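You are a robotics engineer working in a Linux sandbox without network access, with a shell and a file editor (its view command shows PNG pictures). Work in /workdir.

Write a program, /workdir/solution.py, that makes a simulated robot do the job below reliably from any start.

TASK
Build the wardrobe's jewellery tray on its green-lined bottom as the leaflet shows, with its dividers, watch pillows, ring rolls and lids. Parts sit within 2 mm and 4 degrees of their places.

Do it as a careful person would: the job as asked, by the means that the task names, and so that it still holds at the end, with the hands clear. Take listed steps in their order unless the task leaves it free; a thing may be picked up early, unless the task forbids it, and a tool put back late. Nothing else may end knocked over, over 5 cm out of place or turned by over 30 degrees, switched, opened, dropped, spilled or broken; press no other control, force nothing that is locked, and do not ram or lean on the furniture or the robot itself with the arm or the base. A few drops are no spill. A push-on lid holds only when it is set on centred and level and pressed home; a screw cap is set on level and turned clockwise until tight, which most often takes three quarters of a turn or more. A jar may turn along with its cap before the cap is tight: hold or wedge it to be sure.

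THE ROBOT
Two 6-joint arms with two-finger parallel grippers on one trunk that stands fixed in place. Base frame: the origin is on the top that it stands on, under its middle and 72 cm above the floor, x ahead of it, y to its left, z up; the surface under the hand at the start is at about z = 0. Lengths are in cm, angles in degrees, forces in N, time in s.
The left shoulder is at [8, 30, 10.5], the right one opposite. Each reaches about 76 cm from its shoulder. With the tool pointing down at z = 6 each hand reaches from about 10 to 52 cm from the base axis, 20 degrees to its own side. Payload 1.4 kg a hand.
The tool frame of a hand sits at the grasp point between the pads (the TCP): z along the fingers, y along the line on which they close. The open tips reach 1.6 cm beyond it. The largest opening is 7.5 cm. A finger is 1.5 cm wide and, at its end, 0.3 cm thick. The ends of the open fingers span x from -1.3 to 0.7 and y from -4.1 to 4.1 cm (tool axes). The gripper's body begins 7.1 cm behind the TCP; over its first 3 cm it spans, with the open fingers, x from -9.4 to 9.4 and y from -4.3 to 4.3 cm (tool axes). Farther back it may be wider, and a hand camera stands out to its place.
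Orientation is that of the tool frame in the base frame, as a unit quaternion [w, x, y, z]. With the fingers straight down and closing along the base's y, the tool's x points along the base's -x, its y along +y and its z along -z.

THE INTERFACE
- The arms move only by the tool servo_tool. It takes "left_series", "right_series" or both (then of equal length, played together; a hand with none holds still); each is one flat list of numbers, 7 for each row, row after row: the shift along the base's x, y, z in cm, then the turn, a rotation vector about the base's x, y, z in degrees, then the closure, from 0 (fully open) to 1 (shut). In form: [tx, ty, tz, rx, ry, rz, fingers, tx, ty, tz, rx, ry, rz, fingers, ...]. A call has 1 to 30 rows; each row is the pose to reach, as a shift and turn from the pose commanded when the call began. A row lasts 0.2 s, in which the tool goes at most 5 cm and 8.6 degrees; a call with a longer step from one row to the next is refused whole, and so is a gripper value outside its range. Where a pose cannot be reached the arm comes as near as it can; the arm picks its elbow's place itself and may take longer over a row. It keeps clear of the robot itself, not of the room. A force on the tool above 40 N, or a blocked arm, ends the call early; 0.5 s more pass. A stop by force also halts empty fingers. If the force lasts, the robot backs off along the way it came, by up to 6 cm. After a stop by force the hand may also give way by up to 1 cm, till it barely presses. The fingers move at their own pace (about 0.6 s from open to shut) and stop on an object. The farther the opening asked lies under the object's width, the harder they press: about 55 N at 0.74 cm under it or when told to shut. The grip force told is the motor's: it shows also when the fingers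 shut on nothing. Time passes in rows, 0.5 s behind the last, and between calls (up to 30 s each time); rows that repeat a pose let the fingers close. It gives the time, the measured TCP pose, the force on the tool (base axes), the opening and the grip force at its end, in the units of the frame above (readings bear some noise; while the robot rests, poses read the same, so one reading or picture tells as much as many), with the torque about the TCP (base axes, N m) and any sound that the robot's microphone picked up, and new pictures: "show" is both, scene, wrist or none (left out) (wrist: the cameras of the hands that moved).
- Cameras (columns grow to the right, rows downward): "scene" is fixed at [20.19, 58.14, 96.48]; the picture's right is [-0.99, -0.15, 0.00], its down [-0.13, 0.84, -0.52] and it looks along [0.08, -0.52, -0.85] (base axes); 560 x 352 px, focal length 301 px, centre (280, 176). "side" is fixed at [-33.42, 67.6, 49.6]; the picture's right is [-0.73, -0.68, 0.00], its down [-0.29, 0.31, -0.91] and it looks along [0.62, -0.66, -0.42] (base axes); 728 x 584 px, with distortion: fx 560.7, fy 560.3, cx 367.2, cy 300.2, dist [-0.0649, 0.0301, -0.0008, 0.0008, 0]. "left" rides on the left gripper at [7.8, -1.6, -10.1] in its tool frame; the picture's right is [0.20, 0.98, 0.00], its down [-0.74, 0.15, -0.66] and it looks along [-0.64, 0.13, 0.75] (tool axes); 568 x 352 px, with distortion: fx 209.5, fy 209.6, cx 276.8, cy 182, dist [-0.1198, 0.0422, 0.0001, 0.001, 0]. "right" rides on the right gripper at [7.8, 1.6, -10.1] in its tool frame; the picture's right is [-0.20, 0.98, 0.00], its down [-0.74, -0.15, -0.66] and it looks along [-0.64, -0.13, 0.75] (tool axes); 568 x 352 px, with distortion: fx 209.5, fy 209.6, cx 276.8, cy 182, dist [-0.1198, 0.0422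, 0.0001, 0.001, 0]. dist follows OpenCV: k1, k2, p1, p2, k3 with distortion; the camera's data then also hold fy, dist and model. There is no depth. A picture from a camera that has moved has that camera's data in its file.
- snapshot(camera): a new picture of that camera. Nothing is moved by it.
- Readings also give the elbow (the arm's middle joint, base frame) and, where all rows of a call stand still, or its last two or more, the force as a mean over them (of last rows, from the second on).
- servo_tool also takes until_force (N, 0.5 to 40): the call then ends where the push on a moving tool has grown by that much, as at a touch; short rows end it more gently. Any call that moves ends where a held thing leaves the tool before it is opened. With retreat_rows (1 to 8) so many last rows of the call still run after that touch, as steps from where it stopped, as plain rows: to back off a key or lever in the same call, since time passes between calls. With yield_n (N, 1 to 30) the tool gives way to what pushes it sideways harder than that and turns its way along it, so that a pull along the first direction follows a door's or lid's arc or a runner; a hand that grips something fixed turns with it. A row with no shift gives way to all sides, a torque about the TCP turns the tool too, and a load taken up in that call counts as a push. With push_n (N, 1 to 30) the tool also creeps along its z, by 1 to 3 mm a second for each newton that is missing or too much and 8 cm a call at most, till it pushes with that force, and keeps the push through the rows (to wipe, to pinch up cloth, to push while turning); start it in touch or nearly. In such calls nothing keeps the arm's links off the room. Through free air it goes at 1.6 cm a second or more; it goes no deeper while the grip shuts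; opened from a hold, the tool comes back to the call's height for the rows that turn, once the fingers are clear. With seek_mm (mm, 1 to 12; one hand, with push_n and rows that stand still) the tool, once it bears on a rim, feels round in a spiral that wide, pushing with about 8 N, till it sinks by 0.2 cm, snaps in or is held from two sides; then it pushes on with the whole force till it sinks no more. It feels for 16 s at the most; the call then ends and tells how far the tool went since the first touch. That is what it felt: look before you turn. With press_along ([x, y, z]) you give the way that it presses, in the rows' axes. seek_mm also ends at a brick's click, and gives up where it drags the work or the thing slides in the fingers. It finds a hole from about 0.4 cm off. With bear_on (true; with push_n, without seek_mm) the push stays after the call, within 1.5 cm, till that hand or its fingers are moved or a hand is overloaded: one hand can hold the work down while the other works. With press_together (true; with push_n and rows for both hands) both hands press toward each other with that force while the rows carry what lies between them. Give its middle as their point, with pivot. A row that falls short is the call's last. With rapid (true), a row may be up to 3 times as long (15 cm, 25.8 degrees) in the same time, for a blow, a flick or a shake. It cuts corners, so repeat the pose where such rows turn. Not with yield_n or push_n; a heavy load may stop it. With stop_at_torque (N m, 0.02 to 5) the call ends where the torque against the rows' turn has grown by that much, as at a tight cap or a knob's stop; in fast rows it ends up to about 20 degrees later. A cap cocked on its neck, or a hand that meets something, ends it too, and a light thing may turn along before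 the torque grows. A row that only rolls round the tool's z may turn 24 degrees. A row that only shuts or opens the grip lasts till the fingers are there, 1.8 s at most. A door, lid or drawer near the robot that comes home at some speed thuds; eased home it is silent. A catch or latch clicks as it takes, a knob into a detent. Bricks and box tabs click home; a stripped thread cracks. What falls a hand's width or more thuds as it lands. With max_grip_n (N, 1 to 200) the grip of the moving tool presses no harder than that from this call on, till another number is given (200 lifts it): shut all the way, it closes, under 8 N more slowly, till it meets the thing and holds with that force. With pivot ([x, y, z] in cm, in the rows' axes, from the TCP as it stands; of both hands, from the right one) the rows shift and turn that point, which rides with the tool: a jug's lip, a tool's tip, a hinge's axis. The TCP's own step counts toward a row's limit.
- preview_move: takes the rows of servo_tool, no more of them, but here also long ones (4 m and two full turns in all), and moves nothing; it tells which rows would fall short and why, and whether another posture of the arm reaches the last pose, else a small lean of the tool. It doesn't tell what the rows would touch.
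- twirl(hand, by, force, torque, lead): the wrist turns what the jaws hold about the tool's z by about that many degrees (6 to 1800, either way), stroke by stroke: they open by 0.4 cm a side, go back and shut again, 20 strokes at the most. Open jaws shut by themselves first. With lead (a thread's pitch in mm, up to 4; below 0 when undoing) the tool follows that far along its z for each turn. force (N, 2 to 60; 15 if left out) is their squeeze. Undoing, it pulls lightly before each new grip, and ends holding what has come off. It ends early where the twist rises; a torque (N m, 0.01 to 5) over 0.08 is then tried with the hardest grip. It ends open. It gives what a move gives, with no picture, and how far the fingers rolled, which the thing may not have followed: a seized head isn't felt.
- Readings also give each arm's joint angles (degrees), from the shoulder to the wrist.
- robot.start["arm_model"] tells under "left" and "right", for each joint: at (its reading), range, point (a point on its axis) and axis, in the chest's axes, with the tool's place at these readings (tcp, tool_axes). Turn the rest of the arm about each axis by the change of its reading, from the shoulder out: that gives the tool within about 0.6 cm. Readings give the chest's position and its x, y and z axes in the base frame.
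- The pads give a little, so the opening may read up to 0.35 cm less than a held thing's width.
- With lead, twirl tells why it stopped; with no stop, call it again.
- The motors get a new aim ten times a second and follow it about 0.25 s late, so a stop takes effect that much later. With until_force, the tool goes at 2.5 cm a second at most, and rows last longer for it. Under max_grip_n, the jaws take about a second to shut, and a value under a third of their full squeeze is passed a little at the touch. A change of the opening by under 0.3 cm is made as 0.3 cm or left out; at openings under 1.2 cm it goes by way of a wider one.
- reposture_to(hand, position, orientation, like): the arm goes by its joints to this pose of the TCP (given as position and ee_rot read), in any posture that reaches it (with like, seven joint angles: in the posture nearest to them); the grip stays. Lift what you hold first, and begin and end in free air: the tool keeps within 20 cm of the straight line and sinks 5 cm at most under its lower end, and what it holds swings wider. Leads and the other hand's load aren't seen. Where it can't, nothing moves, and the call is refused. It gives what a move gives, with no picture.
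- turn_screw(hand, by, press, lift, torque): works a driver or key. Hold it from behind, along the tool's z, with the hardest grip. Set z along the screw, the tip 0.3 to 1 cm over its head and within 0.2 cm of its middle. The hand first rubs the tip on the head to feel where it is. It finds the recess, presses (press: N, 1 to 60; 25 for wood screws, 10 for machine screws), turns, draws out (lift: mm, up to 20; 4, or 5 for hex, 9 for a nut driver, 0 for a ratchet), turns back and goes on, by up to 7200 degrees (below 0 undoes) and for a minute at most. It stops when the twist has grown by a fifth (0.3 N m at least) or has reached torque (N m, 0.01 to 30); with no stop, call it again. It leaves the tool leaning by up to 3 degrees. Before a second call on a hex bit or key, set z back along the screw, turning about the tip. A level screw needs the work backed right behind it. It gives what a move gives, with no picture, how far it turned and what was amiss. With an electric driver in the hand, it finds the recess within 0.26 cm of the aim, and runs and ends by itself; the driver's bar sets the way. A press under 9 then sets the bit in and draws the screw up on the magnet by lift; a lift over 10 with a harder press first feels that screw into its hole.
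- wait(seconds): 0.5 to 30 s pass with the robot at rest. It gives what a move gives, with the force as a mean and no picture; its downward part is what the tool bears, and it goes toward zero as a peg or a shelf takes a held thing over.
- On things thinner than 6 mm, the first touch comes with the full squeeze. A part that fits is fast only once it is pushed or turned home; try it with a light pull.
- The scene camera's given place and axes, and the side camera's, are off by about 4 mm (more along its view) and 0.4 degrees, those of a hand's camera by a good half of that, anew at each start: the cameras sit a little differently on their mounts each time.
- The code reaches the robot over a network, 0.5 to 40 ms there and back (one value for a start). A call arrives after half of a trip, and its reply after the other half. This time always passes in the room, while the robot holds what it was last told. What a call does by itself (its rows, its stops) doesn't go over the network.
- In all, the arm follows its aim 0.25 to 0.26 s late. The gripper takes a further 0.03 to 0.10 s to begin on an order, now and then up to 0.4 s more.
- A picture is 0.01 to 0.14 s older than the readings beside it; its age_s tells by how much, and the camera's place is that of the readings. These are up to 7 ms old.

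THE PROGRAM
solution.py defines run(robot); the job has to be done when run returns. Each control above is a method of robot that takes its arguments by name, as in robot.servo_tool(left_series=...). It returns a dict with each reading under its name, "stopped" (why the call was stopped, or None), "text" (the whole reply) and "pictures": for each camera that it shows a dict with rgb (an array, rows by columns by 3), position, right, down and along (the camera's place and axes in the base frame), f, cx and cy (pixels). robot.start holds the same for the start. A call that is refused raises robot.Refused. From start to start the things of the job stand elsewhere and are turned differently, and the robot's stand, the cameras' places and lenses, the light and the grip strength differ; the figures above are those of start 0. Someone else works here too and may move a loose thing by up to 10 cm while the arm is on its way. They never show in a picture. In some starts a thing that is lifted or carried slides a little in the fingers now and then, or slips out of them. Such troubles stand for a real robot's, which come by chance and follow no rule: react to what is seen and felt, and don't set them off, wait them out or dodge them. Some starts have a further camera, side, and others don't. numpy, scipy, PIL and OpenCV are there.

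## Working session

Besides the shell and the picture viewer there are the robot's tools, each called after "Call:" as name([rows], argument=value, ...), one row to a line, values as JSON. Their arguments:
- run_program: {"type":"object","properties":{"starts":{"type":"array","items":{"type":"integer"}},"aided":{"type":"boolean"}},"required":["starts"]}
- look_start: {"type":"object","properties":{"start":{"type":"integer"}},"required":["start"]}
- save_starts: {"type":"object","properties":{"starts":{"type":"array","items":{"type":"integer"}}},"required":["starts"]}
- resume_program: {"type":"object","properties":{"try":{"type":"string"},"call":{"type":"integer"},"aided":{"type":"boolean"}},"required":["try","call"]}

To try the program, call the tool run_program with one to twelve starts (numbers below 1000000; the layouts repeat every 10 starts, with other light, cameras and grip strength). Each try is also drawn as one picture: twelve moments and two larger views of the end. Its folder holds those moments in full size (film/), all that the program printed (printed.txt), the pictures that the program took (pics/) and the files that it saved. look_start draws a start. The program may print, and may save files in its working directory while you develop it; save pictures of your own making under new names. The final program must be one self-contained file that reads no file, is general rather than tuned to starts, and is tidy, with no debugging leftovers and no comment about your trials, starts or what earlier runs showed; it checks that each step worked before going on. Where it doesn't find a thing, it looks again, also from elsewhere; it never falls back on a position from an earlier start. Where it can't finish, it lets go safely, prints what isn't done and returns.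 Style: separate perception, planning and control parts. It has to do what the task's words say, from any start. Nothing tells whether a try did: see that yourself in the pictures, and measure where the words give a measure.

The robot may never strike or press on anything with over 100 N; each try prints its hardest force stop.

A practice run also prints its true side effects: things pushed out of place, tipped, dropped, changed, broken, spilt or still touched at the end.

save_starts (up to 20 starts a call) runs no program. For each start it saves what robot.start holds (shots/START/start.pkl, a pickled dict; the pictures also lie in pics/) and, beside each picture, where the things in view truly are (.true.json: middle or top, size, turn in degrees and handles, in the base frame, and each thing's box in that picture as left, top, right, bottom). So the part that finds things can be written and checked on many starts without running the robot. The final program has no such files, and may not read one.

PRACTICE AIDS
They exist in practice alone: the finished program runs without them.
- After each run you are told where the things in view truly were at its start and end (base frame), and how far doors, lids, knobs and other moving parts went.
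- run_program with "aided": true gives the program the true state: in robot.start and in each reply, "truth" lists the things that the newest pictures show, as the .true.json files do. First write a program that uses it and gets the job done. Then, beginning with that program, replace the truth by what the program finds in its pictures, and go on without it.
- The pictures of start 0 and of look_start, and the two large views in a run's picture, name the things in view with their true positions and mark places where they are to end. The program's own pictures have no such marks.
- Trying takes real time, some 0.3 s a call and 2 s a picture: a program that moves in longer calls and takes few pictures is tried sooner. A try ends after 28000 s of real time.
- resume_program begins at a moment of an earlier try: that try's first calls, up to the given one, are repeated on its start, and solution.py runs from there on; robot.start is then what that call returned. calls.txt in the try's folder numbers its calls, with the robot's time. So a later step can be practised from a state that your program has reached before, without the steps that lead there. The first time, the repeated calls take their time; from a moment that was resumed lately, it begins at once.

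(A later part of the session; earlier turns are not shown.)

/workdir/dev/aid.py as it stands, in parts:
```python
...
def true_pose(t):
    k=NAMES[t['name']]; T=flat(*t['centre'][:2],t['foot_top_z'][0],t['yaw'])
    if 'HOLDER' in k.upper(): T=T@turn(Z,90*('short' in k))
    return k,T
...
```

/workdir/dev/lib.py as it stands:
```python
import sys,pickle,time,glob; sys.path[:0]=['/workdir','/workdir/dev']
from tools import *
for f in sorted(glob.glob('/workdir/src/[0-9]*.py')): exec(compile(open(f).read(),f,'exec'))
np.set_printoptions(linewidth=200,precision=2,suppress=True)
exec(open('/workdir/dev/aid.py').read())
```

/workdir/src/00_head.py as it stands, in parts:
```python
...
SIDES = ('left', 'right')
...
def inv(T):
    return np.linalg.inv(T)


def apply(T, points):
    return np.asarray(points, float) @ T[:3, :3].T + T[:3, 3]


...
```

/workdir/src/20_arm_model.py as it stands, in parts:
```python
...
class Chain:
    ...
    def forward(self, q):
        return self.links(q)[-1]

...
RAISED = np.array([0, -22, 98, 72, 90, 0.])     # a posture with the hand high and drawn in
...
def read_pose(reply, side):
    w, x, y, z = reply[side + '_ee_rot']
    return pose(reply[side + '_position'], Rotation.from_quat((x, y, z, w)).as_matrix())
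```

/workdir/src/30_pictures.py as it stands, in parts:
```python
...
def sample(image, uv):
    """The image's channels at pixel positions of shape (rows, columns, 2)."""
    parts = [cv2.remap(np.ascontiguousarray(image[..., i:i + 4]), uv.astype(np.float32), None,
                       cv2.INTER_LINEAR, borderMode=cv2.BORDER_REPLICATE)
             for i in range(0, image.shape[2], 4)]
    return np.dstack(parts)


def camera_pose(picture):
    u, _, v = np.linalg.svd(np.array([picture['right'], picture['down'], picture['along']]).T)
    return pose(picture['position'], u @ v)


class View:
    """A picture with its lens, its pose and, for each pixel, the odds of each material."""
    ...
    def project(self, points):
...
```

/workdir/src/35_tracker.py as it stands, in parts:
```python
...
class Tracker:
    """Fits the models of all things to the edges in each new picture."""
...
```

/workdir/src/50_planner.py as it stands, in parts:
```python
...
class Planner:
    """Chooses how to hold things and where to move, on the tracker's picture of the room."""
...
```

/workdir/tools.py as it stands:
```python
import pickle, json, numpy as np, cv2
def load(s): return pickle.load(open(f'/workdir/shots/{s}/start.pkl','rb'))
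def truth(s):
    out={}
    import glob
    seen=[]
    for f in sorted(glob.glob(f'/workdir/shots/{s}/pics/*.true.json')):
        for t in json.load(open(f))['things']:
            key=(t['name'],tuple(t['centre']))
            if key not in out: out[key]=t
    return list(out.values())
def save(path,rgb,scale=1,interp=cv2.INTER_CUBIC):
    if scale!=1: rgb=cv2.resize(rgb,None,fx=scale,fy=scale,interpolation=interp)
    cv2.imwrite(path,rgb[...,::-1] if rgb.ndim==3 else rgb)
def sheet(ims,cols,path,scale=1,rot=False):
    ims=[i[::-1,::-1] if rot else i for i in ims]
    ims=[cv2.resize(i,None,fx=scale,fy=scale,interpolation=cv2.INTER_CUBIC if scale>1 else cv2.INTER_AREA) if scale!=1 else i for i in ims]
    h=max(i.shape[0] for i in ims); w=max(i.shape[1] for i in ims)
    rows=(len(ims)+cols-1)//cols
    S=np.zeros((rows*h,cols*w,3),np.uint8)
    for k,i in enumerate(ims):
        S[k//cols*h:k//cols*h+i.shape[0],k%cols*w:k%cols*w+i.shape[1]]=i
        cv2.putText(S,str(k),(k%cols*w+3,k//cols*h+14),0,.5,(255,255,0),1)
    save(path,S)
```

Call:
run_program(starts=[40,41,42,43,44,45,46,47,48,49], aided=true)

```text
start 40: the program ran to its end; ended at 50 s after 25 calls; force stops 0; side effects: none; picture: runs/011_start40/film.png
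truly, at the start (base frame, cm): lined tray bottom middle [24.9, -1.6, 1.2], turned -160.0 degrees; long tray wall middle [22.2, 34.3, 3.2], turned -83.0 degrees; short tray wall middle [27.6, -24.2, 3.2], turned -179.0 degrees; long divider middle [31.1, 35.4, 2.7], turned -83.0 degrees; short divider middle [27.7, -33.2, 2.7], turned 1.0 degrees; watch pillow middle [55.3, 31.2, 1.9], turned -100.0 degrees; ring roll middle [29.1, -53.5, 1.6], turned -97.0 degrees; cell lid middle [42.7, -24.0, 1.3], turned -95.0 degrees; long tray wall middle [26.6, 34.9, 3.2], turned 97.0 degrees; short tray wall middle [27.6, -28.7, 3.2], turned 1.0 degrees; long divider middle [35.6, 36.0, 2.7], turned -83.0 degrees; short divider middle [27.7, -37.7, 2.7], turned 1.0 degrees; watch pillow middle [53.1, 7.4, 1.9], turned 46.0 degrees; ring roll middle [34.7, -51.8, 1.6], turned -85.0 degrees; cell lid middle [41.3, -45.9, 1.3], turned 100.0 degrees; long board holder middle [28.9, 35.1, 1.1], turned -83.0 degrees
truly, at the end (base frame, cm): lined tray bottom middle [24.9, -1.6, 1.2], turned -160.0 degrees; long tray wall middle [22.2, 34.3, 3.2], turned -83.0 degrees; short tray wall middle [27.6, -24.2, 3.2], turned -179.0 degrees; long divider middle [31.1, 35.4, 2.7], turned -83.0 degrees; short divider middle [27.7, -33.2, 2.7], turned 1.0 degrees; watch pillow middle [55.3, 31.2, 1.9], turned -100.0 degrees; ring roll middle [29.1, -53.5, 1.6], turned -97.0 degrees; cell lid middle [42.7, -24.0, 1.3], turned -95.0 degrees; long tray wall middle [26.6, 34.9, 3.2], turned 97.0 degrees; short tray wall middle [27.6, -28.7, 3.2], turned 1.0 degrees; long divider middle [35.6, 36.0, 2.7], turned -83.0 degrees; short divider middle [27.7, -37.7, 2.7], turned 1.0 degrees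; watch pillow middle [53.1, 7.4, 1.9], turned 46.0 degrees; ring roll middle [34.7, -51.8, 1.6], turned -85.0 degrees; cell lid middle [41.3, -45.9, 1.3], turned 100.0 degrees; long board holder middle [28.9, 35.1, 1.1], turned -83.0 degrees

start 41: the program ran to its end; ended at 49 s after 24 calls; force stops 0; side effects: none; picture: runs/011_start41/film.png
truly, at the start (base frame, cm): lined tray bottom middle [32.5, -9.0, 1.2], turned -176.0 degrees; long tray wall middle [24.7, 20.0, 3.2], turned -97.0 degrees; short tray wall middle [30.7, -38.5, 3.2], turned 177.0 degrees; long divider middle [33.6, 18.9, 2.7], turned -97.0 degrees; short divider middle [30.3, -47.5, 2.7], turned -3.0 degrees; watch pillow middle [59.2, 19.2, 1.9], turned 81.0 degrees; ring roll middle [12.1, -47.8, 1.6], turned -161.0 degrees; cell lid middle [45.0, -41.1, 1.3], turned -83.0 degrees; long tray wall middle [12.0, 5.3, 2.3], turned 72.0 degrees; short tray wall middle [30.5, -43.0, 3.2], turned -3.0 degrees; long divider middle [38.1, 18.3, 2.7], turned -97.0 degrees; short divider middle [30.1, -52.0, 2.7], turned -3.0 degrees; watch pillow middle [57.3, 7.8, 1.9], turned -148.0 degrees; ring roll middle [13.1, -59.1, 1.6], turned -105.0 degrees; cell lid middle [25.4, -68.8, 1.3], turned 177.0 degrees; long board holder middle [31.4, 19.1, 1.1], turned -97.0 degrees
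truly, at the end (base frame, cm): lined tray bottom middle [32.5, -9.0, 1.2], turned -176.0 degrees; long tray wall middle [24.7, 20.0, 3.2], turned -97.0 degrees; short tray wall middle [30.7, -38.5, 3.2], turned 177.0 degrees; long divider middle [33.6, 18.9, 2.7], turned -97.0 degrees; short divider middle [30.3, -47.5, 2.7], turned -3.0 degrees; watch pillow middle [59.2, 19.2, 1.9], turned 81.0 degrees; ring roll middle [12.1, -47.8, 1.6], turned -161.0 degrees; cell lid middle [45.0, -41.1, 1.3], turned -83.0 degrees; long tray wall middle [12.0, 5.3, 2.3], turned 72.0 degrees; short tray wall middle [30.5, -43.0, 3.2], turned -3.0 degrees; long divider middle [38.1, 18.3, 2.7], turned -97.0 degrees; short divider middle [30.1, -52.0, 2.7], turned -3.0 degrees; watch pillow middle [57.3, 7.8, 1.9], turned -148.0 degrees; ring roll middle [13.1, -59.1, 1.6], turned -105.0 degrees; cell lid middle [25.4, -68.8, 1.3], turned 177.0 degrees; short board holder middle [30.4, -45.2, 1.1], turned -93.0 degrees

start 42: the program ran to its end; ended at 51 s after 24 calls; force stops 0; side effects: none; picture: runs/011_start42/film.png
truly, at the start (base frame, cm): lined tray bottom middle [31.7, 13.2, 1.2], turned -93.0 degrees; long tray wall middle [15.1, 46.5, 2.3], turned -77.0 degrees; short tray wall middle [26.5, -7.1, 3.2], turned 180.0 degrees; long divider middle [36.6, 50.1, 2.7], turned -89.0 degrees; short divider middle [26.5, -16.1, 2.7], turned 0.0 degrees; watch pillow middle [62.9, 34.3, 1.9], turned 74.0 degrees; ring roll middle [12.5, 10.3, 1.6], turned -11.0 degrees; cell lid middle [55.6, 21.5, 1.3], turned -67.0 degrees; long tray wall middle [32.1, 50.0, 3.2], turned 91.0 degrees; short tray wall middle [26.5, -11.6, 3.2], turned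 0.0 degrees; long divider middle [41.1, 50.2, 2.7], turned -89.0 degrees; short divider middle [26.5, -20.6, 2.7], turned 0.0 degrees; watch pillow middle [47.8, 32.7, 1.9], turned -19.0 degrees; ring roll middle [20.8, -29.8, 1.6], turned -95.0 degrees; cell lid middle [57.0, 9.9, 1.3], turned 91.0 degrees; long board holder middle [34.4, 50.0, 1.1], turned -89.0 degrees
truly, at the end (base frame, cm): lined tray bottom middle [31.7, 13.2, 1.2], turned -93.0 degrees; long tray wall middle [15.1, 46.5, 2.3], turned -77.0 degrees; short tray wall middle [26.5, -7.1, 3.2], turned 180.0 degrees; long divider middle [36.6, 50.1, 2.7], turned -89.0 degrees; short divider middle [26.5, -16.1, 2.7], turned 0.0 degrees; watch pillow middle [62.9, 34.3, 1.9], turned 74.0 degrees; ring roll middle [12.5, 10.3, 1.6], turned -11.0 degrees; cell lid middle [55.6, 21.5, 1.3], turned -67.0 degrees; long tray wall middle [32.1, 50.0, 3.2], turned 91.0 degrees; short tray wall middle [26.5, -11.6, 3.2], turned 0.0 degrees; long divider middle [41.1, 50.2, 2.7], turned -89.0 degrees; short divider middle [26.5, -20.6, 2.7], turned 0.0 degrees; watch pillow middle [47.8, 32.7, 1.9], turned -19.0 degrees; ring roll middle [20.8, -29.8, 1.6], turned -95.0 degrees; cell lid middle [57.0, 9.9, 1.3], turned 91.0 degrees; long board holder middle [34.4, 50.0, 1.1], turned -89.0 degrees

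start 43: the program ran to its end; ended at 50 s after 25 calls; force stops 0; side effects: none; picture: runs/011_start43/film.png
truly, at the start (base frame, cm): lined tray bottom middle [28.9, -22.8, 1.2], turned -91.0 degrees; long tray wall middle [55.6, 9.7, 2.3], turned -87.0 degrees; short tray wall middle [22.4, -45.0, 3.2], turned -171.0 degrees; long divider middle [19.7, 9.1, 2.7], turned -102.0 degrees; short divider middle [23.8, -53.9, 2.7], turned 9.0 degrees; watch pillow middle [41.3, 14.2, 1.9], turned 116.0 degrees; ring roll middle [3.1, -48.2, 1.6], turned -49.0 degrees; cell lid middle [47.7, -25.2, 1.3], turned 75.0 degrees; long tray wall middle [15.3, 10.1, 3.2], turned 78.0 degrees; short tray wall middle [23.1, -49.5, 3.2], turned 9.0 degrees; long divider middle [24.1, 8.2, 2.7], turned -102.0 degrees; short divider middle [24.5, -58.3, 2.7], turned 9.0 degrees; watch pillow middle [4.6, -10.7, 1.9], turned 170.0 degrees; ring roll middle [24.2, -71.1, 1.6], turned -33.0 degrees; cell lid middle [37.6, -45.4, 1.3], turned -86.0 degrees; short board holder middle [23.5, -51.7, 1.1], turned -81.0 degrees
truly, at the end (base frame, cm): lined tray bottom middle [28.9, -22.8, 1.2], turned -91.0 degrees; long tray wall middle [55.6, 9.7, 2.3], turned -87.0 degrees; short tray wall middle [22.4, -45.0, 3.2], turned -171.0 degrees; long divider middle [19.7, 9.1, 2.7], turned -102.0 degrees; short divider middle [23.8, -53.9, 2.7], turned 9.0 degrees; watch pillow middle [41.3, 14.2, 1.9], turned 116.0 degrees; ring roll middle [3.1, -48.2, 1.6], turned -49.0 degrees; cell lid middle [47.7, -25.2, 1.3], turned 75.0 degrees; long tray wall middle [15.3, 10.1, 3.2], turned 78.0 degrees; short tray wall middle [23.1, -49.5, 3.2], turned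 9.0 degrees; long divider middle [24.1, 8.2, 2.7], turned -102.0 degrees; short divider middle [24.5, -58.3, 2.7], turned 9.0 degrees; watch pillow middle [4.6, -10.7, 1.9], turned 170.0 degrees; ring roll middle [24.2, -71.1, 1.6], turned -33.0 degrees; cell lid middle [37.6, -45.4, 1.3], turned -86.0 degrees; short board holder middle [23.5, -51.7, 1.1], turned -81.0 degrees

start 44: the program ran to its end; ended at 50 s after 25 calls; force stops 0; side effects: none; picture: runs/011_start44/film.png
truly, at the start (base frame, cm): lined tray bottom middle [48.2, 24.6, 1.2], turned -169.0 degrees; long tray wall middle [14.0, 55.0, 3.2], turned -85.0 degrees; short tray wall middle [30.7, 2.2, 3.2], turned 176.0 degrees; long divider middle [23.0, 55.7, 2.7], turned -85.0 degrees; short divider middle [30.0, -6.7, 2.7], turned -4.0 degrees; watch pillow middle [37.9, 64.1, 1.9], turned 127.0 degrees; ring roll middle [28.4, -19.5, 1.6], turned 148.0 degrees; cell lid middle [14.1, 1.4, 1.3], turned 105.0 degrees; long tray wall middle [18.5, 55.3, 3.2], turned 95.0 degrees; short tray wall middle [30.3, -2.2, 3.2], turned -4.0 degrees; long divider middle [27.5, 56.1, 2.7], turned -85.0 degrees; short divider middle [29.7, -11.2, 2.7], turned -4.0 degrees; watch pillow middle [15.2, 19.8, 1.9], turned 97.0 degrees; ring roll middle [31.5, -27.4, 1.6], turned 20.0 degrees; cell lid middle [42.8, -10.1, 1.3], turned -93.0 degrees; leaflet middle [59.9, -10.0, 11.8], turned -90.0 degrees
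truly, at the end (base frame, cm): lined tray bottom middle [48.2, 24.6, 1.2], turned -169.0 degrees; long tray wall middle [14.0, 55.0, 3.2], turned -85.0 degrees; short tray wall middle [30.7, 2.2, 3.2], turned 176.0 degrees; long divider middle [23.0, 55.7, 2.7], turned -85.0 degrees; short divider middle [30.0, -6.7, 2.7], turned -4.0 degrees; watch pillow middle [37.9, 64.1, 1.9], turned 127.0 degrees; ring roll middle [28.4, -19.5, 1.6], turned 148.0 degrees; cell lid middle [14.1, 1.4, 1.3], turned 105.0 degrees; long tray wall middle [18.5, 55.3, 3.2], turned 95.0 degrees; short tray wall middle [30.3, -2.2, 3.2], turned -4.0 degrees; long divider middle [27.5, 56.1, 2.7], turned -85.0 degrees; short divider middle [29.7, -11.2, 2.7], turned -4.0 degrees; watch pillow middle [15.2, 19.8, 1.9], turned 97.0 degrees; ring roll middle [31.5, -27.4, 1.6], turned 20.0 degrees; cell lid middle [42.8, -10.1, 1.3], turned -93.0 degrees; long board holder middle [20.7, 55.5, 1.1], turned -85.0 degrees

start 45: the program ran to its end; ended at 50 s after 25 calls; force stops 0; side effects: none; picture: runs/011_start45/film.png
truly, at the start (base frame, cm): lined tray bottom middle [31.9, 22.5, 1.2], turned -91.0 degrees; long tray wall middle [22.3, 54.4, 3.2], turned -87.0 degrees; short tray wall middle [36.0, -2.6, 3.2], turned 154.0 degrees; long divider middle [31.2, 54.9, 2.7], turned -87.0 degrees; short divider middle [32.0, -10.7, 2.7], turned -26.0 degrees; watch pillow middle [56.2, 55.5, 1.9], turned -123.0 degrees; ring roll middle [16.1, 16.5, 1.6], turned -71.0 degrees; cell lid middle [54.0, 25.8, 1.3], turned 145.0 degrees; long tray wall middle [5.8, 53.2, 2.3], turned 45.0 degrees; short tray wall middle [34.0, -6.6, 3.2], turned -26.0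 degrees; long divider middle [35.7, 55.1, 2.7], turned -87.0 degrees; short divider middle [30.1, -14.7, 2.7], turned -26.0 degrees; watch pillow middle [53.5, 35.9, 1.9], turned -76.0 degrees; ring roll middle [21.2, -26.4, 1.6], turned 171.0 degrees; cell lid middle [41.5, -28.6, 1.3], turned 71.0 degrees; short board holder middle [33.0, -8.6, 1.1], turned -116.0 degrees
truly, at the end (base frame, cm): lined tray bottom middle [31.9, 22.5, 1.2], turned -91.0 degrees; long tray wall middle [22.3, 54.4, 3.2], turned -87.0 degrees; short tray wall middle [36.0, -2.6, 3.2], turned 154.0 degrees; long divider middle [31.2, 54.9, 2.7], turned -87.0 degrees; short divider middle [32.0, -10.7, 2.7], turned -26.0 degrees; watch pillow middle [56.2, 55.5, 1.9], turned -123.0 degrees; ring roll middle [16.1, 16.5, 1.6], turned -71.0 degrees; cell lid middle [54.0, 25.8, 1.3], turned 145.0 degrees; long tray wall middle [5.8, 53.2, 2.3], turned 45.0 degrees; short tray wall middle [34.0, -6.6, 3.2], turned -26.0 degrees; long divider middle [35.7, 55.1, 2.7], turned -87.0 degrees; short divider middle [30.1, -14.7, 2.7], turned -26.0 degrees; watch pillow middle [53.5, 35.9, 1.9], turned -76.0 degrees; ring roll middle [21.2, -26.4, 1.6], turned 171.0 degrees; cell lid middle [41.5, -28.6, 1.3], turned 71.0 degrees; long board holder middle [29.0, 54.7, 1.1], turned -87.0 degrees

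start 46: the program ran to its end; ended at 50 s after 25 calls; force stops 0; side effects: none; picture: runs/011_start46/film.png
truly, at the start (base frame, cm): lined tray bottom middle [33.1, 22.5, 1.2], turned -90.0 degrees; long tray wall middle [4.0, 63.7, 0.6], turned -107.0 degrees; short tray wall middle [18.2, -0.2, 3.2], turned -162.0 degrees; long divider middle [17.1, 53.4, 2.7], turned -113.0 degrees; short divider middle [20.9, -8.8, 2.7], turned 18.0 degrees; watch pillow middle [51.7, 55.1, 1.9], turned 94.0 degrees; ring roll middle [7.6, 14.4, 1.6], turned -151.0 degrees; cell lid middle [44.7, 2.5, 1.3], turned -92.0 degrees; long tray wall middle [13.0, 55.2, 3.2], turned 67.0 degrees; short tray wall middle [19.6, -4.5, 3.2], turned 18.0 degrees; long divider middle [21.3, 51.7, 2.7], turned -113.0 degrees; short divider middle [22.3, -13.1, 2.7], turned 18.0 degrees; watch pillow middle [49.8, 42.2, 1.9], turned 2.0 degrees; ring roll middle [40.4, -23.4, 1.6], turned -69.0 degrees; cell lid middle [36.0, -8.7, 1.3], turned -77.0 degrees; short board holder middle [20.2, -6.7, 1.1], turned -72.0 degrees
truly, at the end (base frame, cm): lined tray bottom middle [33.1, 22.5, 1.2], turned -90.0 degrees; long tray wall middle [4.0, 63.7, 0.6], turned -107.0 degrees; short tray wall middle [18.2, -0.2, 3.2], turned -162.0 degrees; long divider middle [17.1, 53.4, 2.7], turned -113.0 degrees; short divider middle [20.9, -8.8, 2.7], turned 18.0 degrees; watch pillow middle [51.7, 55.1, 1.9], turned 94.0 degrees; ring roll middle [7.6, 14.4, 1.6], turned -151.0 degrees; cell lid middle [44.7, 2.5, 1.3], turned -92.0 degrees; long tray wall middle [13.0, 55.2, 3.2], turned 67.0 degrees; short tray wall middle [19.6, -4.5, 3.2], turned 18.0 degrees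; long divider middle [21.3, 51.7, 2.7], turned -113.0 degrees; short divider middle [22.3, -13.1, 2.7], turned 18.0 degrees; watch pillow middle [49.8, 42.2, 1.9], turned 2.0 degrees; ring roll middle [40.4, -23.4, 1.6], turned -69.0 degrees; cell lid middle [36.0, -8.7, 1.3], turned -77.0 degrees; long board holder middle [15.1, 54.3, 1.1], turned -113.0 degrees

start 47: the program ran to its end; ended at 48 s after 24 calls; force stops 0; side effects: none; picture: runs/011_start47/film.png
truly, at the start (base frame, cm): lined tray bottom middle [40.6, 27.2, 1.2], turned 5.0 degrees; long tray wall middle [24.4, 55.3, 3.2], turned -91.0 degrees; short tray wall middle [30.1, 2.6, 3.2], turned -177.0 degrees; long divider middle [33.4, 55.2, 2.7], turned -91.0 degrees; short divider middle [30.5, -6.4, 2.7], turned 3.0 degrees; watch pillow middle [47.4, 43.9, 1.9], turned -162.0 degrees; ring roll middle [12.5, 7.3, 1.6], turned -129.0 degrees; cell lid middle [43.5, 3.0, 1.3], turned -90.0 degrees; long tray wall middle [4.4, 46.9, 2.3], turned 143.0 degrees; short tray wall middle [30.3, -1.9, 3.2], turned 3.0 degrees; long divider middle [37.9, 55.1, 2.7], turned -91.0 degrees; short divider middle [30.7, -10.9, 2.7], turned 3.0 degrees; watch pillow middle [57.0, 56.4, 1.9], turned -31.0 degrees; ring roll middle [28.3, -30.1, 1.6], turned -122.0 degrees; cell lid middle [34.6, -21.2, 1.3], turned -179.0 degrees; long board holder middle [31.2, 55.2, 1.1], turned -91.0 degrees
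truly, at the end (base frame, cm): lined tray bottom middle [40.6, 27.2, 1.2], turned 5.0 degrees; long tray wall middle [24.4, 55.3, 3.2], turned -91.0 degrees; short tray wall middle [30.1, 2.6, 3.2], turned -177.0 degrees; long divider middle [33.4, 55.2, 2.7], turned -91.0 degrees; short divider middle [30.5, -6.4, 2.7], turned 3.0 degrees; watch pillow middle [47.4, 43.9, 1.9], turned -162.0 degrees; ring roll middle [12.5, 7.3, 1.6], turned -129.0 degrees; cell lid middle [43.5, 3.0, 1.3], turned -90.0 degrees; long tray wall middle [4.4, 46.9, 2.3], turned 143.0 degrees; short tray wall middle [30.3, -1.9, 3.2], turned 3.0 degrees; long divider middle [37.9, 55.1, 2.7], turned -91.0 degrees; short divider middle [30.7, -10.9, 2.7], turned 3.0 degrees; watch pillow middle [57.0, 56.4, 1.9], turned -31.0 degrees; ring roll middle [28.3, -30.1, 1.6], turned -122.0 degrees; cell lid middle [34.6, -21.2, 1.3], turned -179.0 degrees; long board holder middle [31.2, 55.2, 1.1], turned -91.0 degrees

start 48: the program ran to its end; ended at 51 s after 24 calls; force stops 0; side effects: none; picture: runs/011_start48/film.png
truly, at the start (base frame, cm): lined tray bottom middle [26.5, 22.7, 1.2], turned 86.0 degrees; long tray wall middle [8.7, 52.5, 2.3], turned 55.0 degrees; short tray wall middle [25.9, 2.3, 3.2], turned -176.0 degrees; long divider middle [31.0, 56.9, 2.7], turned -98.0 degrees; short divider middle [26.4, -6.7, 2.7], turned 4.0 degrees; watch pillow middle [43.2, 55.2, 1.9], turned -92.0 degrees; ring roll middle [30.9, -23.0, 1.6], turned -39.0 degrees; cell lid middle [43.5, 3.0, 1.3], turned -90.0 degrees; long tray wall middle [53.4, 37.3, 2.3], turned 96.0 degrees; short tray wall middle [26.2, -2.2, 3.2], turned 4.0 degrees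; long divider middle [35.4, 56.2, 2.7], turned -98.0 degrees; short divider middle [26.7, -11.2, 2.7], turned 4.0 degrees; watch pillow middle [60.9, 51.3, 1.9], turned -114.0 degrees; ring roll middle [41.9, -28.8, 1.6], turned -38.0 degrees; cell lid middle [43.4, -10.5, 1.3], turned -96.0 degrees; long board holder middle [28.7, 57.2, 1.1], turned -98.0 degrees
truly, at the end (base frame, cm): lined tray bottom middle [26.5, 22.7, 1.2], turned 86.0 degrees; long tray wall middle [8.7, 52.5, 2.3], turned 55.0 degrees; short tray wall middle [25.9, 2.3, 3.2], turned -176.0 degrees; long divider middle [31.0, 56.9, 2.7], turned -98.0 degrees; short divider middle [26.4, -6.7, 2.7], turned 4.0 degrees; watch pillow middle [43.2, 55.2, 1.9], turned -92.0 degrees; ring roll middle [30.9, -23.0, 1.6], turned -39.0 degrees; cell lid middle [43.5, 3.0, 1.3], turned -90.0 degrees; long tray wall middle [53.4, 37.3, 2.3], turned 96.0 degrees; short tray wall middle [26.2, -2.2, 3.2], turned 4.0 degrees; long divider middle [35.4, 56.2, 2.7], turned -98.0 degrees; short divider middle [26.7, -11.2, 2.7], turned 4.0 degrees; watch pillow middle [60.9, 51.3, 1.9], turned -114.0 degrees; ring roll middle [41.9, -28.8, 1.6], turned -38.0 degrees; cell lid middle [43.4, -10.5, 1.3], turned -96.0 degrees; long board holder middle [28.7, 57.2, 1.1], turned -98.0 degrees

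start 49: the program ran to its end; ended at 51 s after 25 calls; force stops 0; side effects: none; picture: runs/011_start49/film.png
truly, at the start (base frame, cm): lined tray bottom middle [29.0, 20.0, 1.2], turned 10.0 degrees; long tray wall middle [18.8, 54.4, 3.2], turned -86.0 degrees; short tray wall middle [23.7, -7.1, 3.2], turned 158.0 degrees; long divider middle [27.8, 55.1, 2.7], turned -86.0 degrees; short divider middle [20.2, -15.4, 2.7], turned -22.0 degrees; watch pillow middle [44.2, 57.1, 1.9], turned 3.0 degrees; ring roll middle [23.7, -33.7, 1.6], turned -156.0 degrees; cell lid middle [38.7, -2.1, 1.3], turned -90.0 degrees; long tray wall middle [1.6, 49.1, 2.3], turned 73.0 degrees; short tray wall middle [21.9, -11.2, 3.2], turned -22.0 degrees; long divider middle [32.3, 55.4, 2.7], turned -86.0 degrees; short divider middle [18.5, -19.6, 2.7], turned -22.0 degrees; watch pillow middle [49.4, 38.7, 1.9], turned 69.0 degrees; ring roll middle [36.7, -23.7, 1.6], turned 46.0 degrees; cell lid middle [38.6, -12.0, 1.3], turned -92.0 degrees; leaflet middle [56.3, -17.4, 11.8], turned -93.0 degrees
truly, at the end (base frame, cm): lined tray bottom middle [29.0, 20.0, 1.2], turned 10.0 degrees; long tray wall middle [18.8, 54.4, 3.2], turned -86.0 degrees; short tray wall middle [23.7, -7.1, 3.2], turned 158.0 degrees; long divider middle [27.8, 55.1, 2.7], turned -86.0 degrees; short divider middle [20.2, -15.4, 2.7], turned -22.0 degrees; watch pillow middle [44.2, 57.1, 1.9], turned 3.0 degrees; ring roll middle [23.7, -33.7, 1.6], turned -156.0 degrees; cell lid middle [38.7, -2.1, 1.3], turned -90.0 degrees; long tray wall middle [1.6, 49.1, 2.3], turned 73.0 degrees; short tray wall middle [21.9, -11.2, 3.2], turned -22.0 degrees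; long divider middle [32.3, 55.4, 2.7], turned -86.0 degrees; short divider middle [18.5, -19.6, 2.7], turned -22.0 degrees; watch pillow middle [49.4, 38.7, 1.9], turned 69.0 degrees; ring roll middle [36.7, -23.7, 1.6], turned 46.0 degrees; cell lid middle [38.6, -12.0, 1.3], turned -92.0 degrees; long board holder middle [25.5, 54.9, 1.1], turned -86.0 degrees
```

```bash
cd /workdir; ls runs | tail -11 | tr '\n' ' '; cat runs/*start4?/log.txt | head
```

```text
010_start0 011_start40 011_start41 011_start42 011_start43 011_start44 011_start45 011_start46 011_start47 011_start48 011_start49 
```

```bash
cd /workdir; cat > dev/t13.py <<'EOF'
exec(open('/workdir/dev/lib.py').read())
st,out=pickle.load(open('runs/011_start46/survey.pkl','rb'))
ims=[r['pictures'][c]['rgb'][::-1,::-1] for c,r in out if c!='side']
print(out[0][1].keys())
sheet(ims,3,'tmp/a.png',1)
EOF
python dev/t13.py
```

```text
dict_keys(['stopped', 'taken', 'truth', 'pictures'])
```

View /workdir/tmp/a.png

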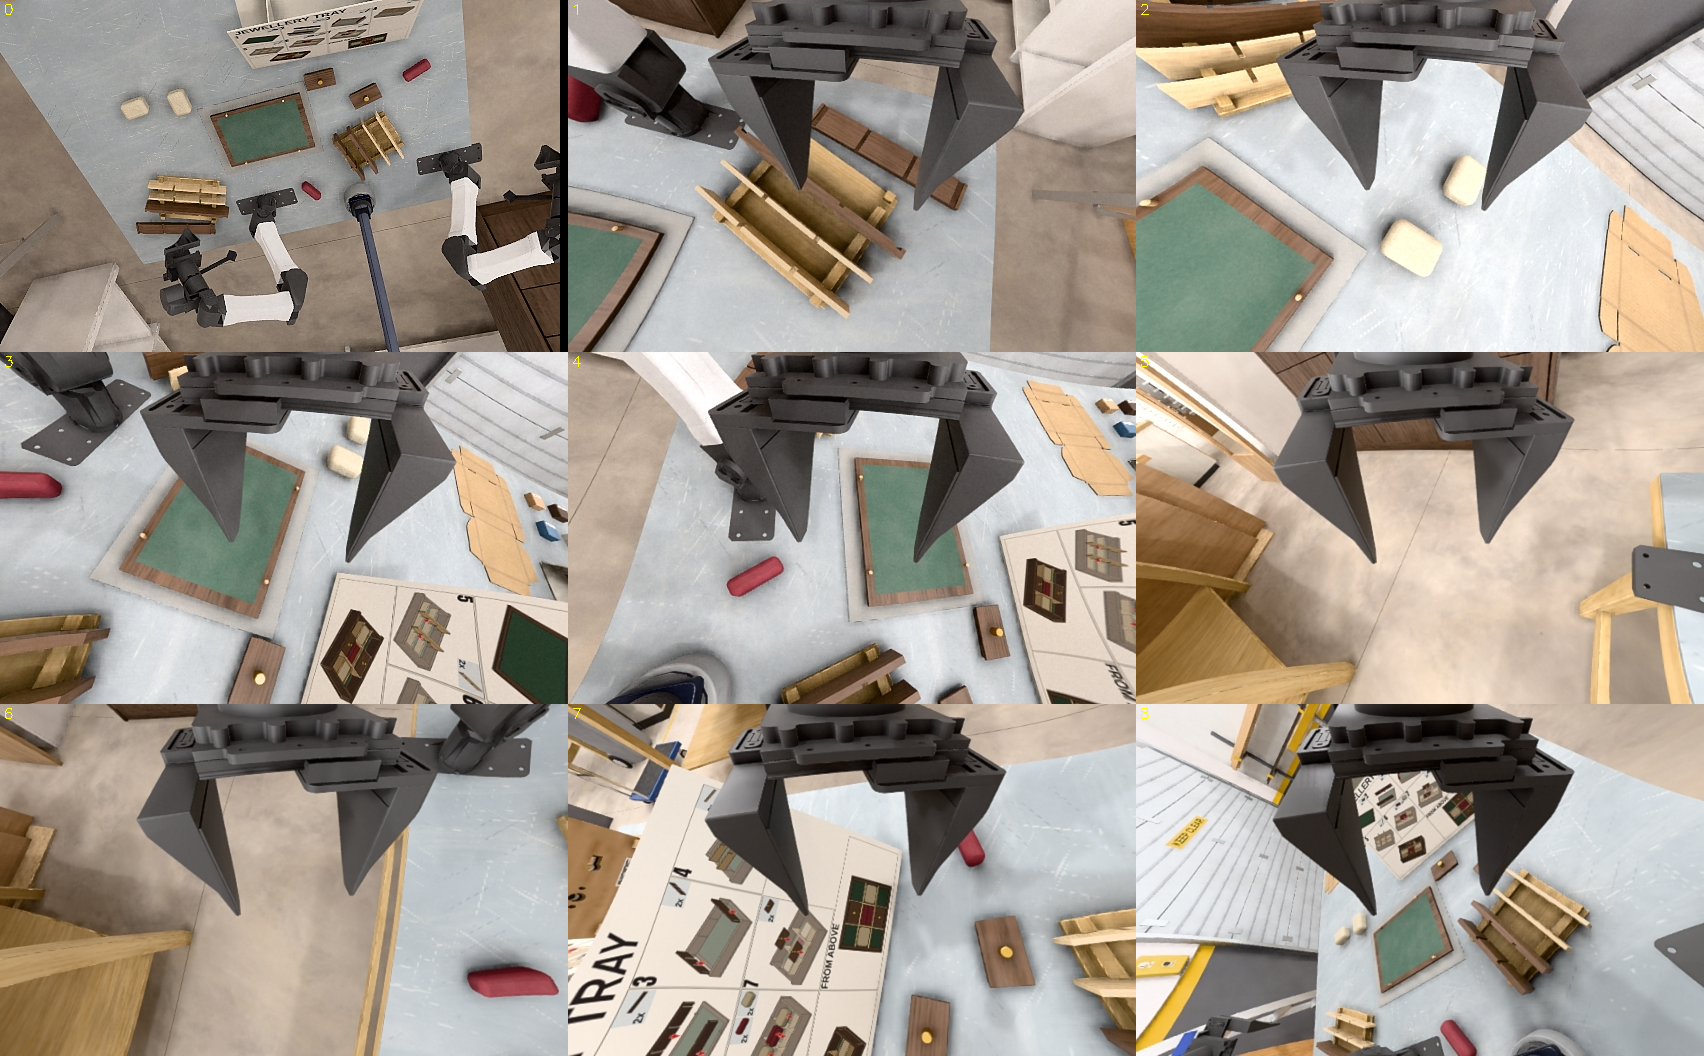

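```bash
cd /workdir; cat >> dev/aid.py <<'EOF'
def survey_data(s):
    """tracker, planner, [(camera, picture, readings)]"""
    st,out=pickle.load(open(glob.glob('/workdir/runs/*_start%d/survey.pkl'%s)[0],'rb')); tr=Tracker(st); pl=Planner(tr)
    mount={c:inv(read_pose(st,c))@camera_pose(st['pictures'][c]) for c in SIDES}
    def readings(Ts):
        r={}
        for c,T in Ts.items(): r.update({c+'_position':T[:3,3],c+'_ee_rot':np.roll(Rotation.from_matrix(T[:3,:3]).as_quat(),1),c+'_gripper_width':7.5})
        return r
    rest={c:tr.hands[c].chain.forward(RAISED+(-60 if c=='left' else 60,0,0,0,0,0)) for c in SIDES}
    shots=[(c,p,st) for c,p in st['pictures'].items()]
    for c,r in out:
        p=r['pictures'][c]; Ts=dict(rest)
        if c in SIDES: Ts[c]=camera_pose(p)@inv(mount[c])
        shots.append((c,p,readings(Ts)))
    things=st['truth']+[t for c,r in out for t in r['truth']]+truth(s%10)+truth(s%10+10)
    return tr,pl,shots,things
EOF
cat > dev/t13.py <<'EOF'
exec(open('/workdir/dev/lib.py').read())
ims=[]
for s in range(40,50):
    tr,pl,shots,things=survey_data(s); L=[t for t in things if t['name']=='leaflet']; print(s,[(t['centre'],t['yaw'],t['size']) for t in L[:1]])
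    if s in (44,49):
        T=true_pose(L[0])[1]; u,v=np.meshgrid(np.arange(-25,25,.1),np.arange(27,-3,-.0707)); P=apply(T,np.dstack([u,v-12,v]))
        for c,p,r in shots:
            if c=='side' or (c=='scene' and s==44):
                V=View(p,[]); ims.append(sample(V.rgb,V.project(P)[0]).astype(np.uint8))
sheet([ims[i] for i in (2,3,5)],3,'tmp/a.png',1)
EOF
python dev/t13.py
```

```text
40 [([60.4, -24.9, 11.8], -90.0, [42.0, 23.5, 23.6])]
41 []
42 [([63.2, -22.4, 11.8], -93.0, [42.0, 23.5, 23.6])]
43 [([56.8, -54.3, 11.8], -94.0, [42.0, 23.5, 23.6])]
44 [([59.9, -10.0, 11.8], -90.0, [42.0, 23.5, 23.6])]
45 [([59.4, -9.6, 11.8], -92.0, [42.0, 23.5, 23.6])]
46 [([63.0, -2.5, 11.8], -94.0, [42.0, 23.5, 23.6])]
47 [([61.3, -8.0, 11.8], -84.0, [42.0, 23.5, 23.6])]
48 []
49 [([56.3, -17.4, 11.8], -93.0, [42.0, 23.5, 23.6])]
```

View /workdir/tmp/a.png

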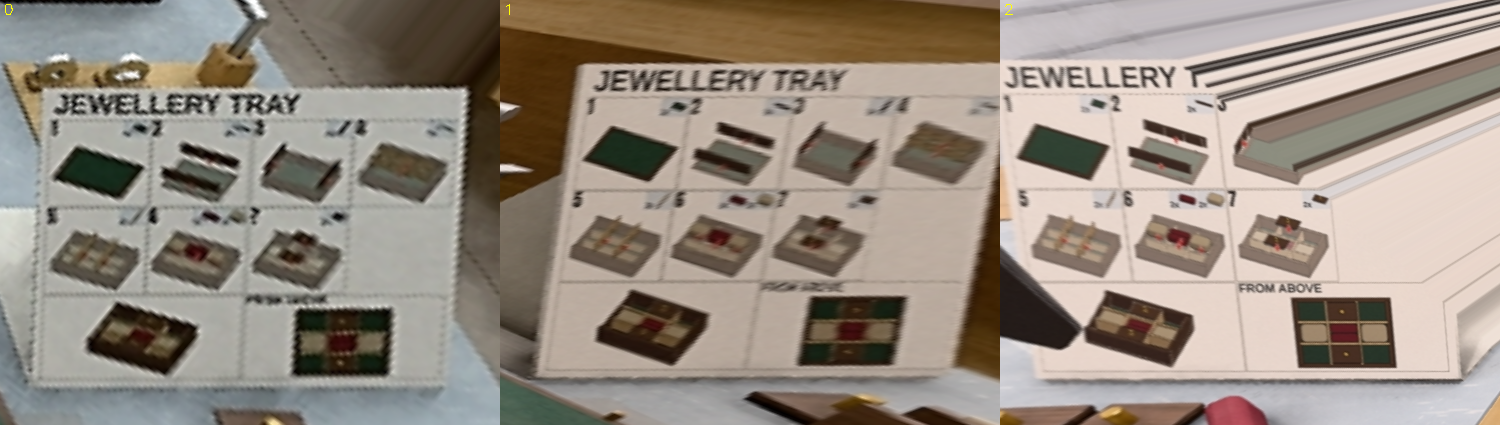

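```bash
cd /workdir; cat > dev/t13.py <<'EOF'
exec(open('/workdir/dev/lib.py').read())
ims=[]
for s,k in ((44,0),(44,1),(46,1),(43,0)):
    tr,pl,shots,things=survey_data(s); L=[t for t in things if t['name']=='leaflet']
    T=true_pose(L[0])[1]; u,v=np.meshgrid(np.arange(-25,25,.1),np.arange(27,-3,-.1)); P=apply(T,np.dstack([u,v*18/23.6-11.75,v]))
    c,p,r=shots[4+k]; V=View(p,[]); ims.append(sample(V.rgb,V.project(P)[0]).astype(np.uint8)); ims[-1][20::50,::3]=(0,255,255); ims[-1][::3,::50]=(0,255,255)
sheet(ims,2,'tmp/a.png',1)
EOF
python dev/t13.py
```

```text
(no output)
```

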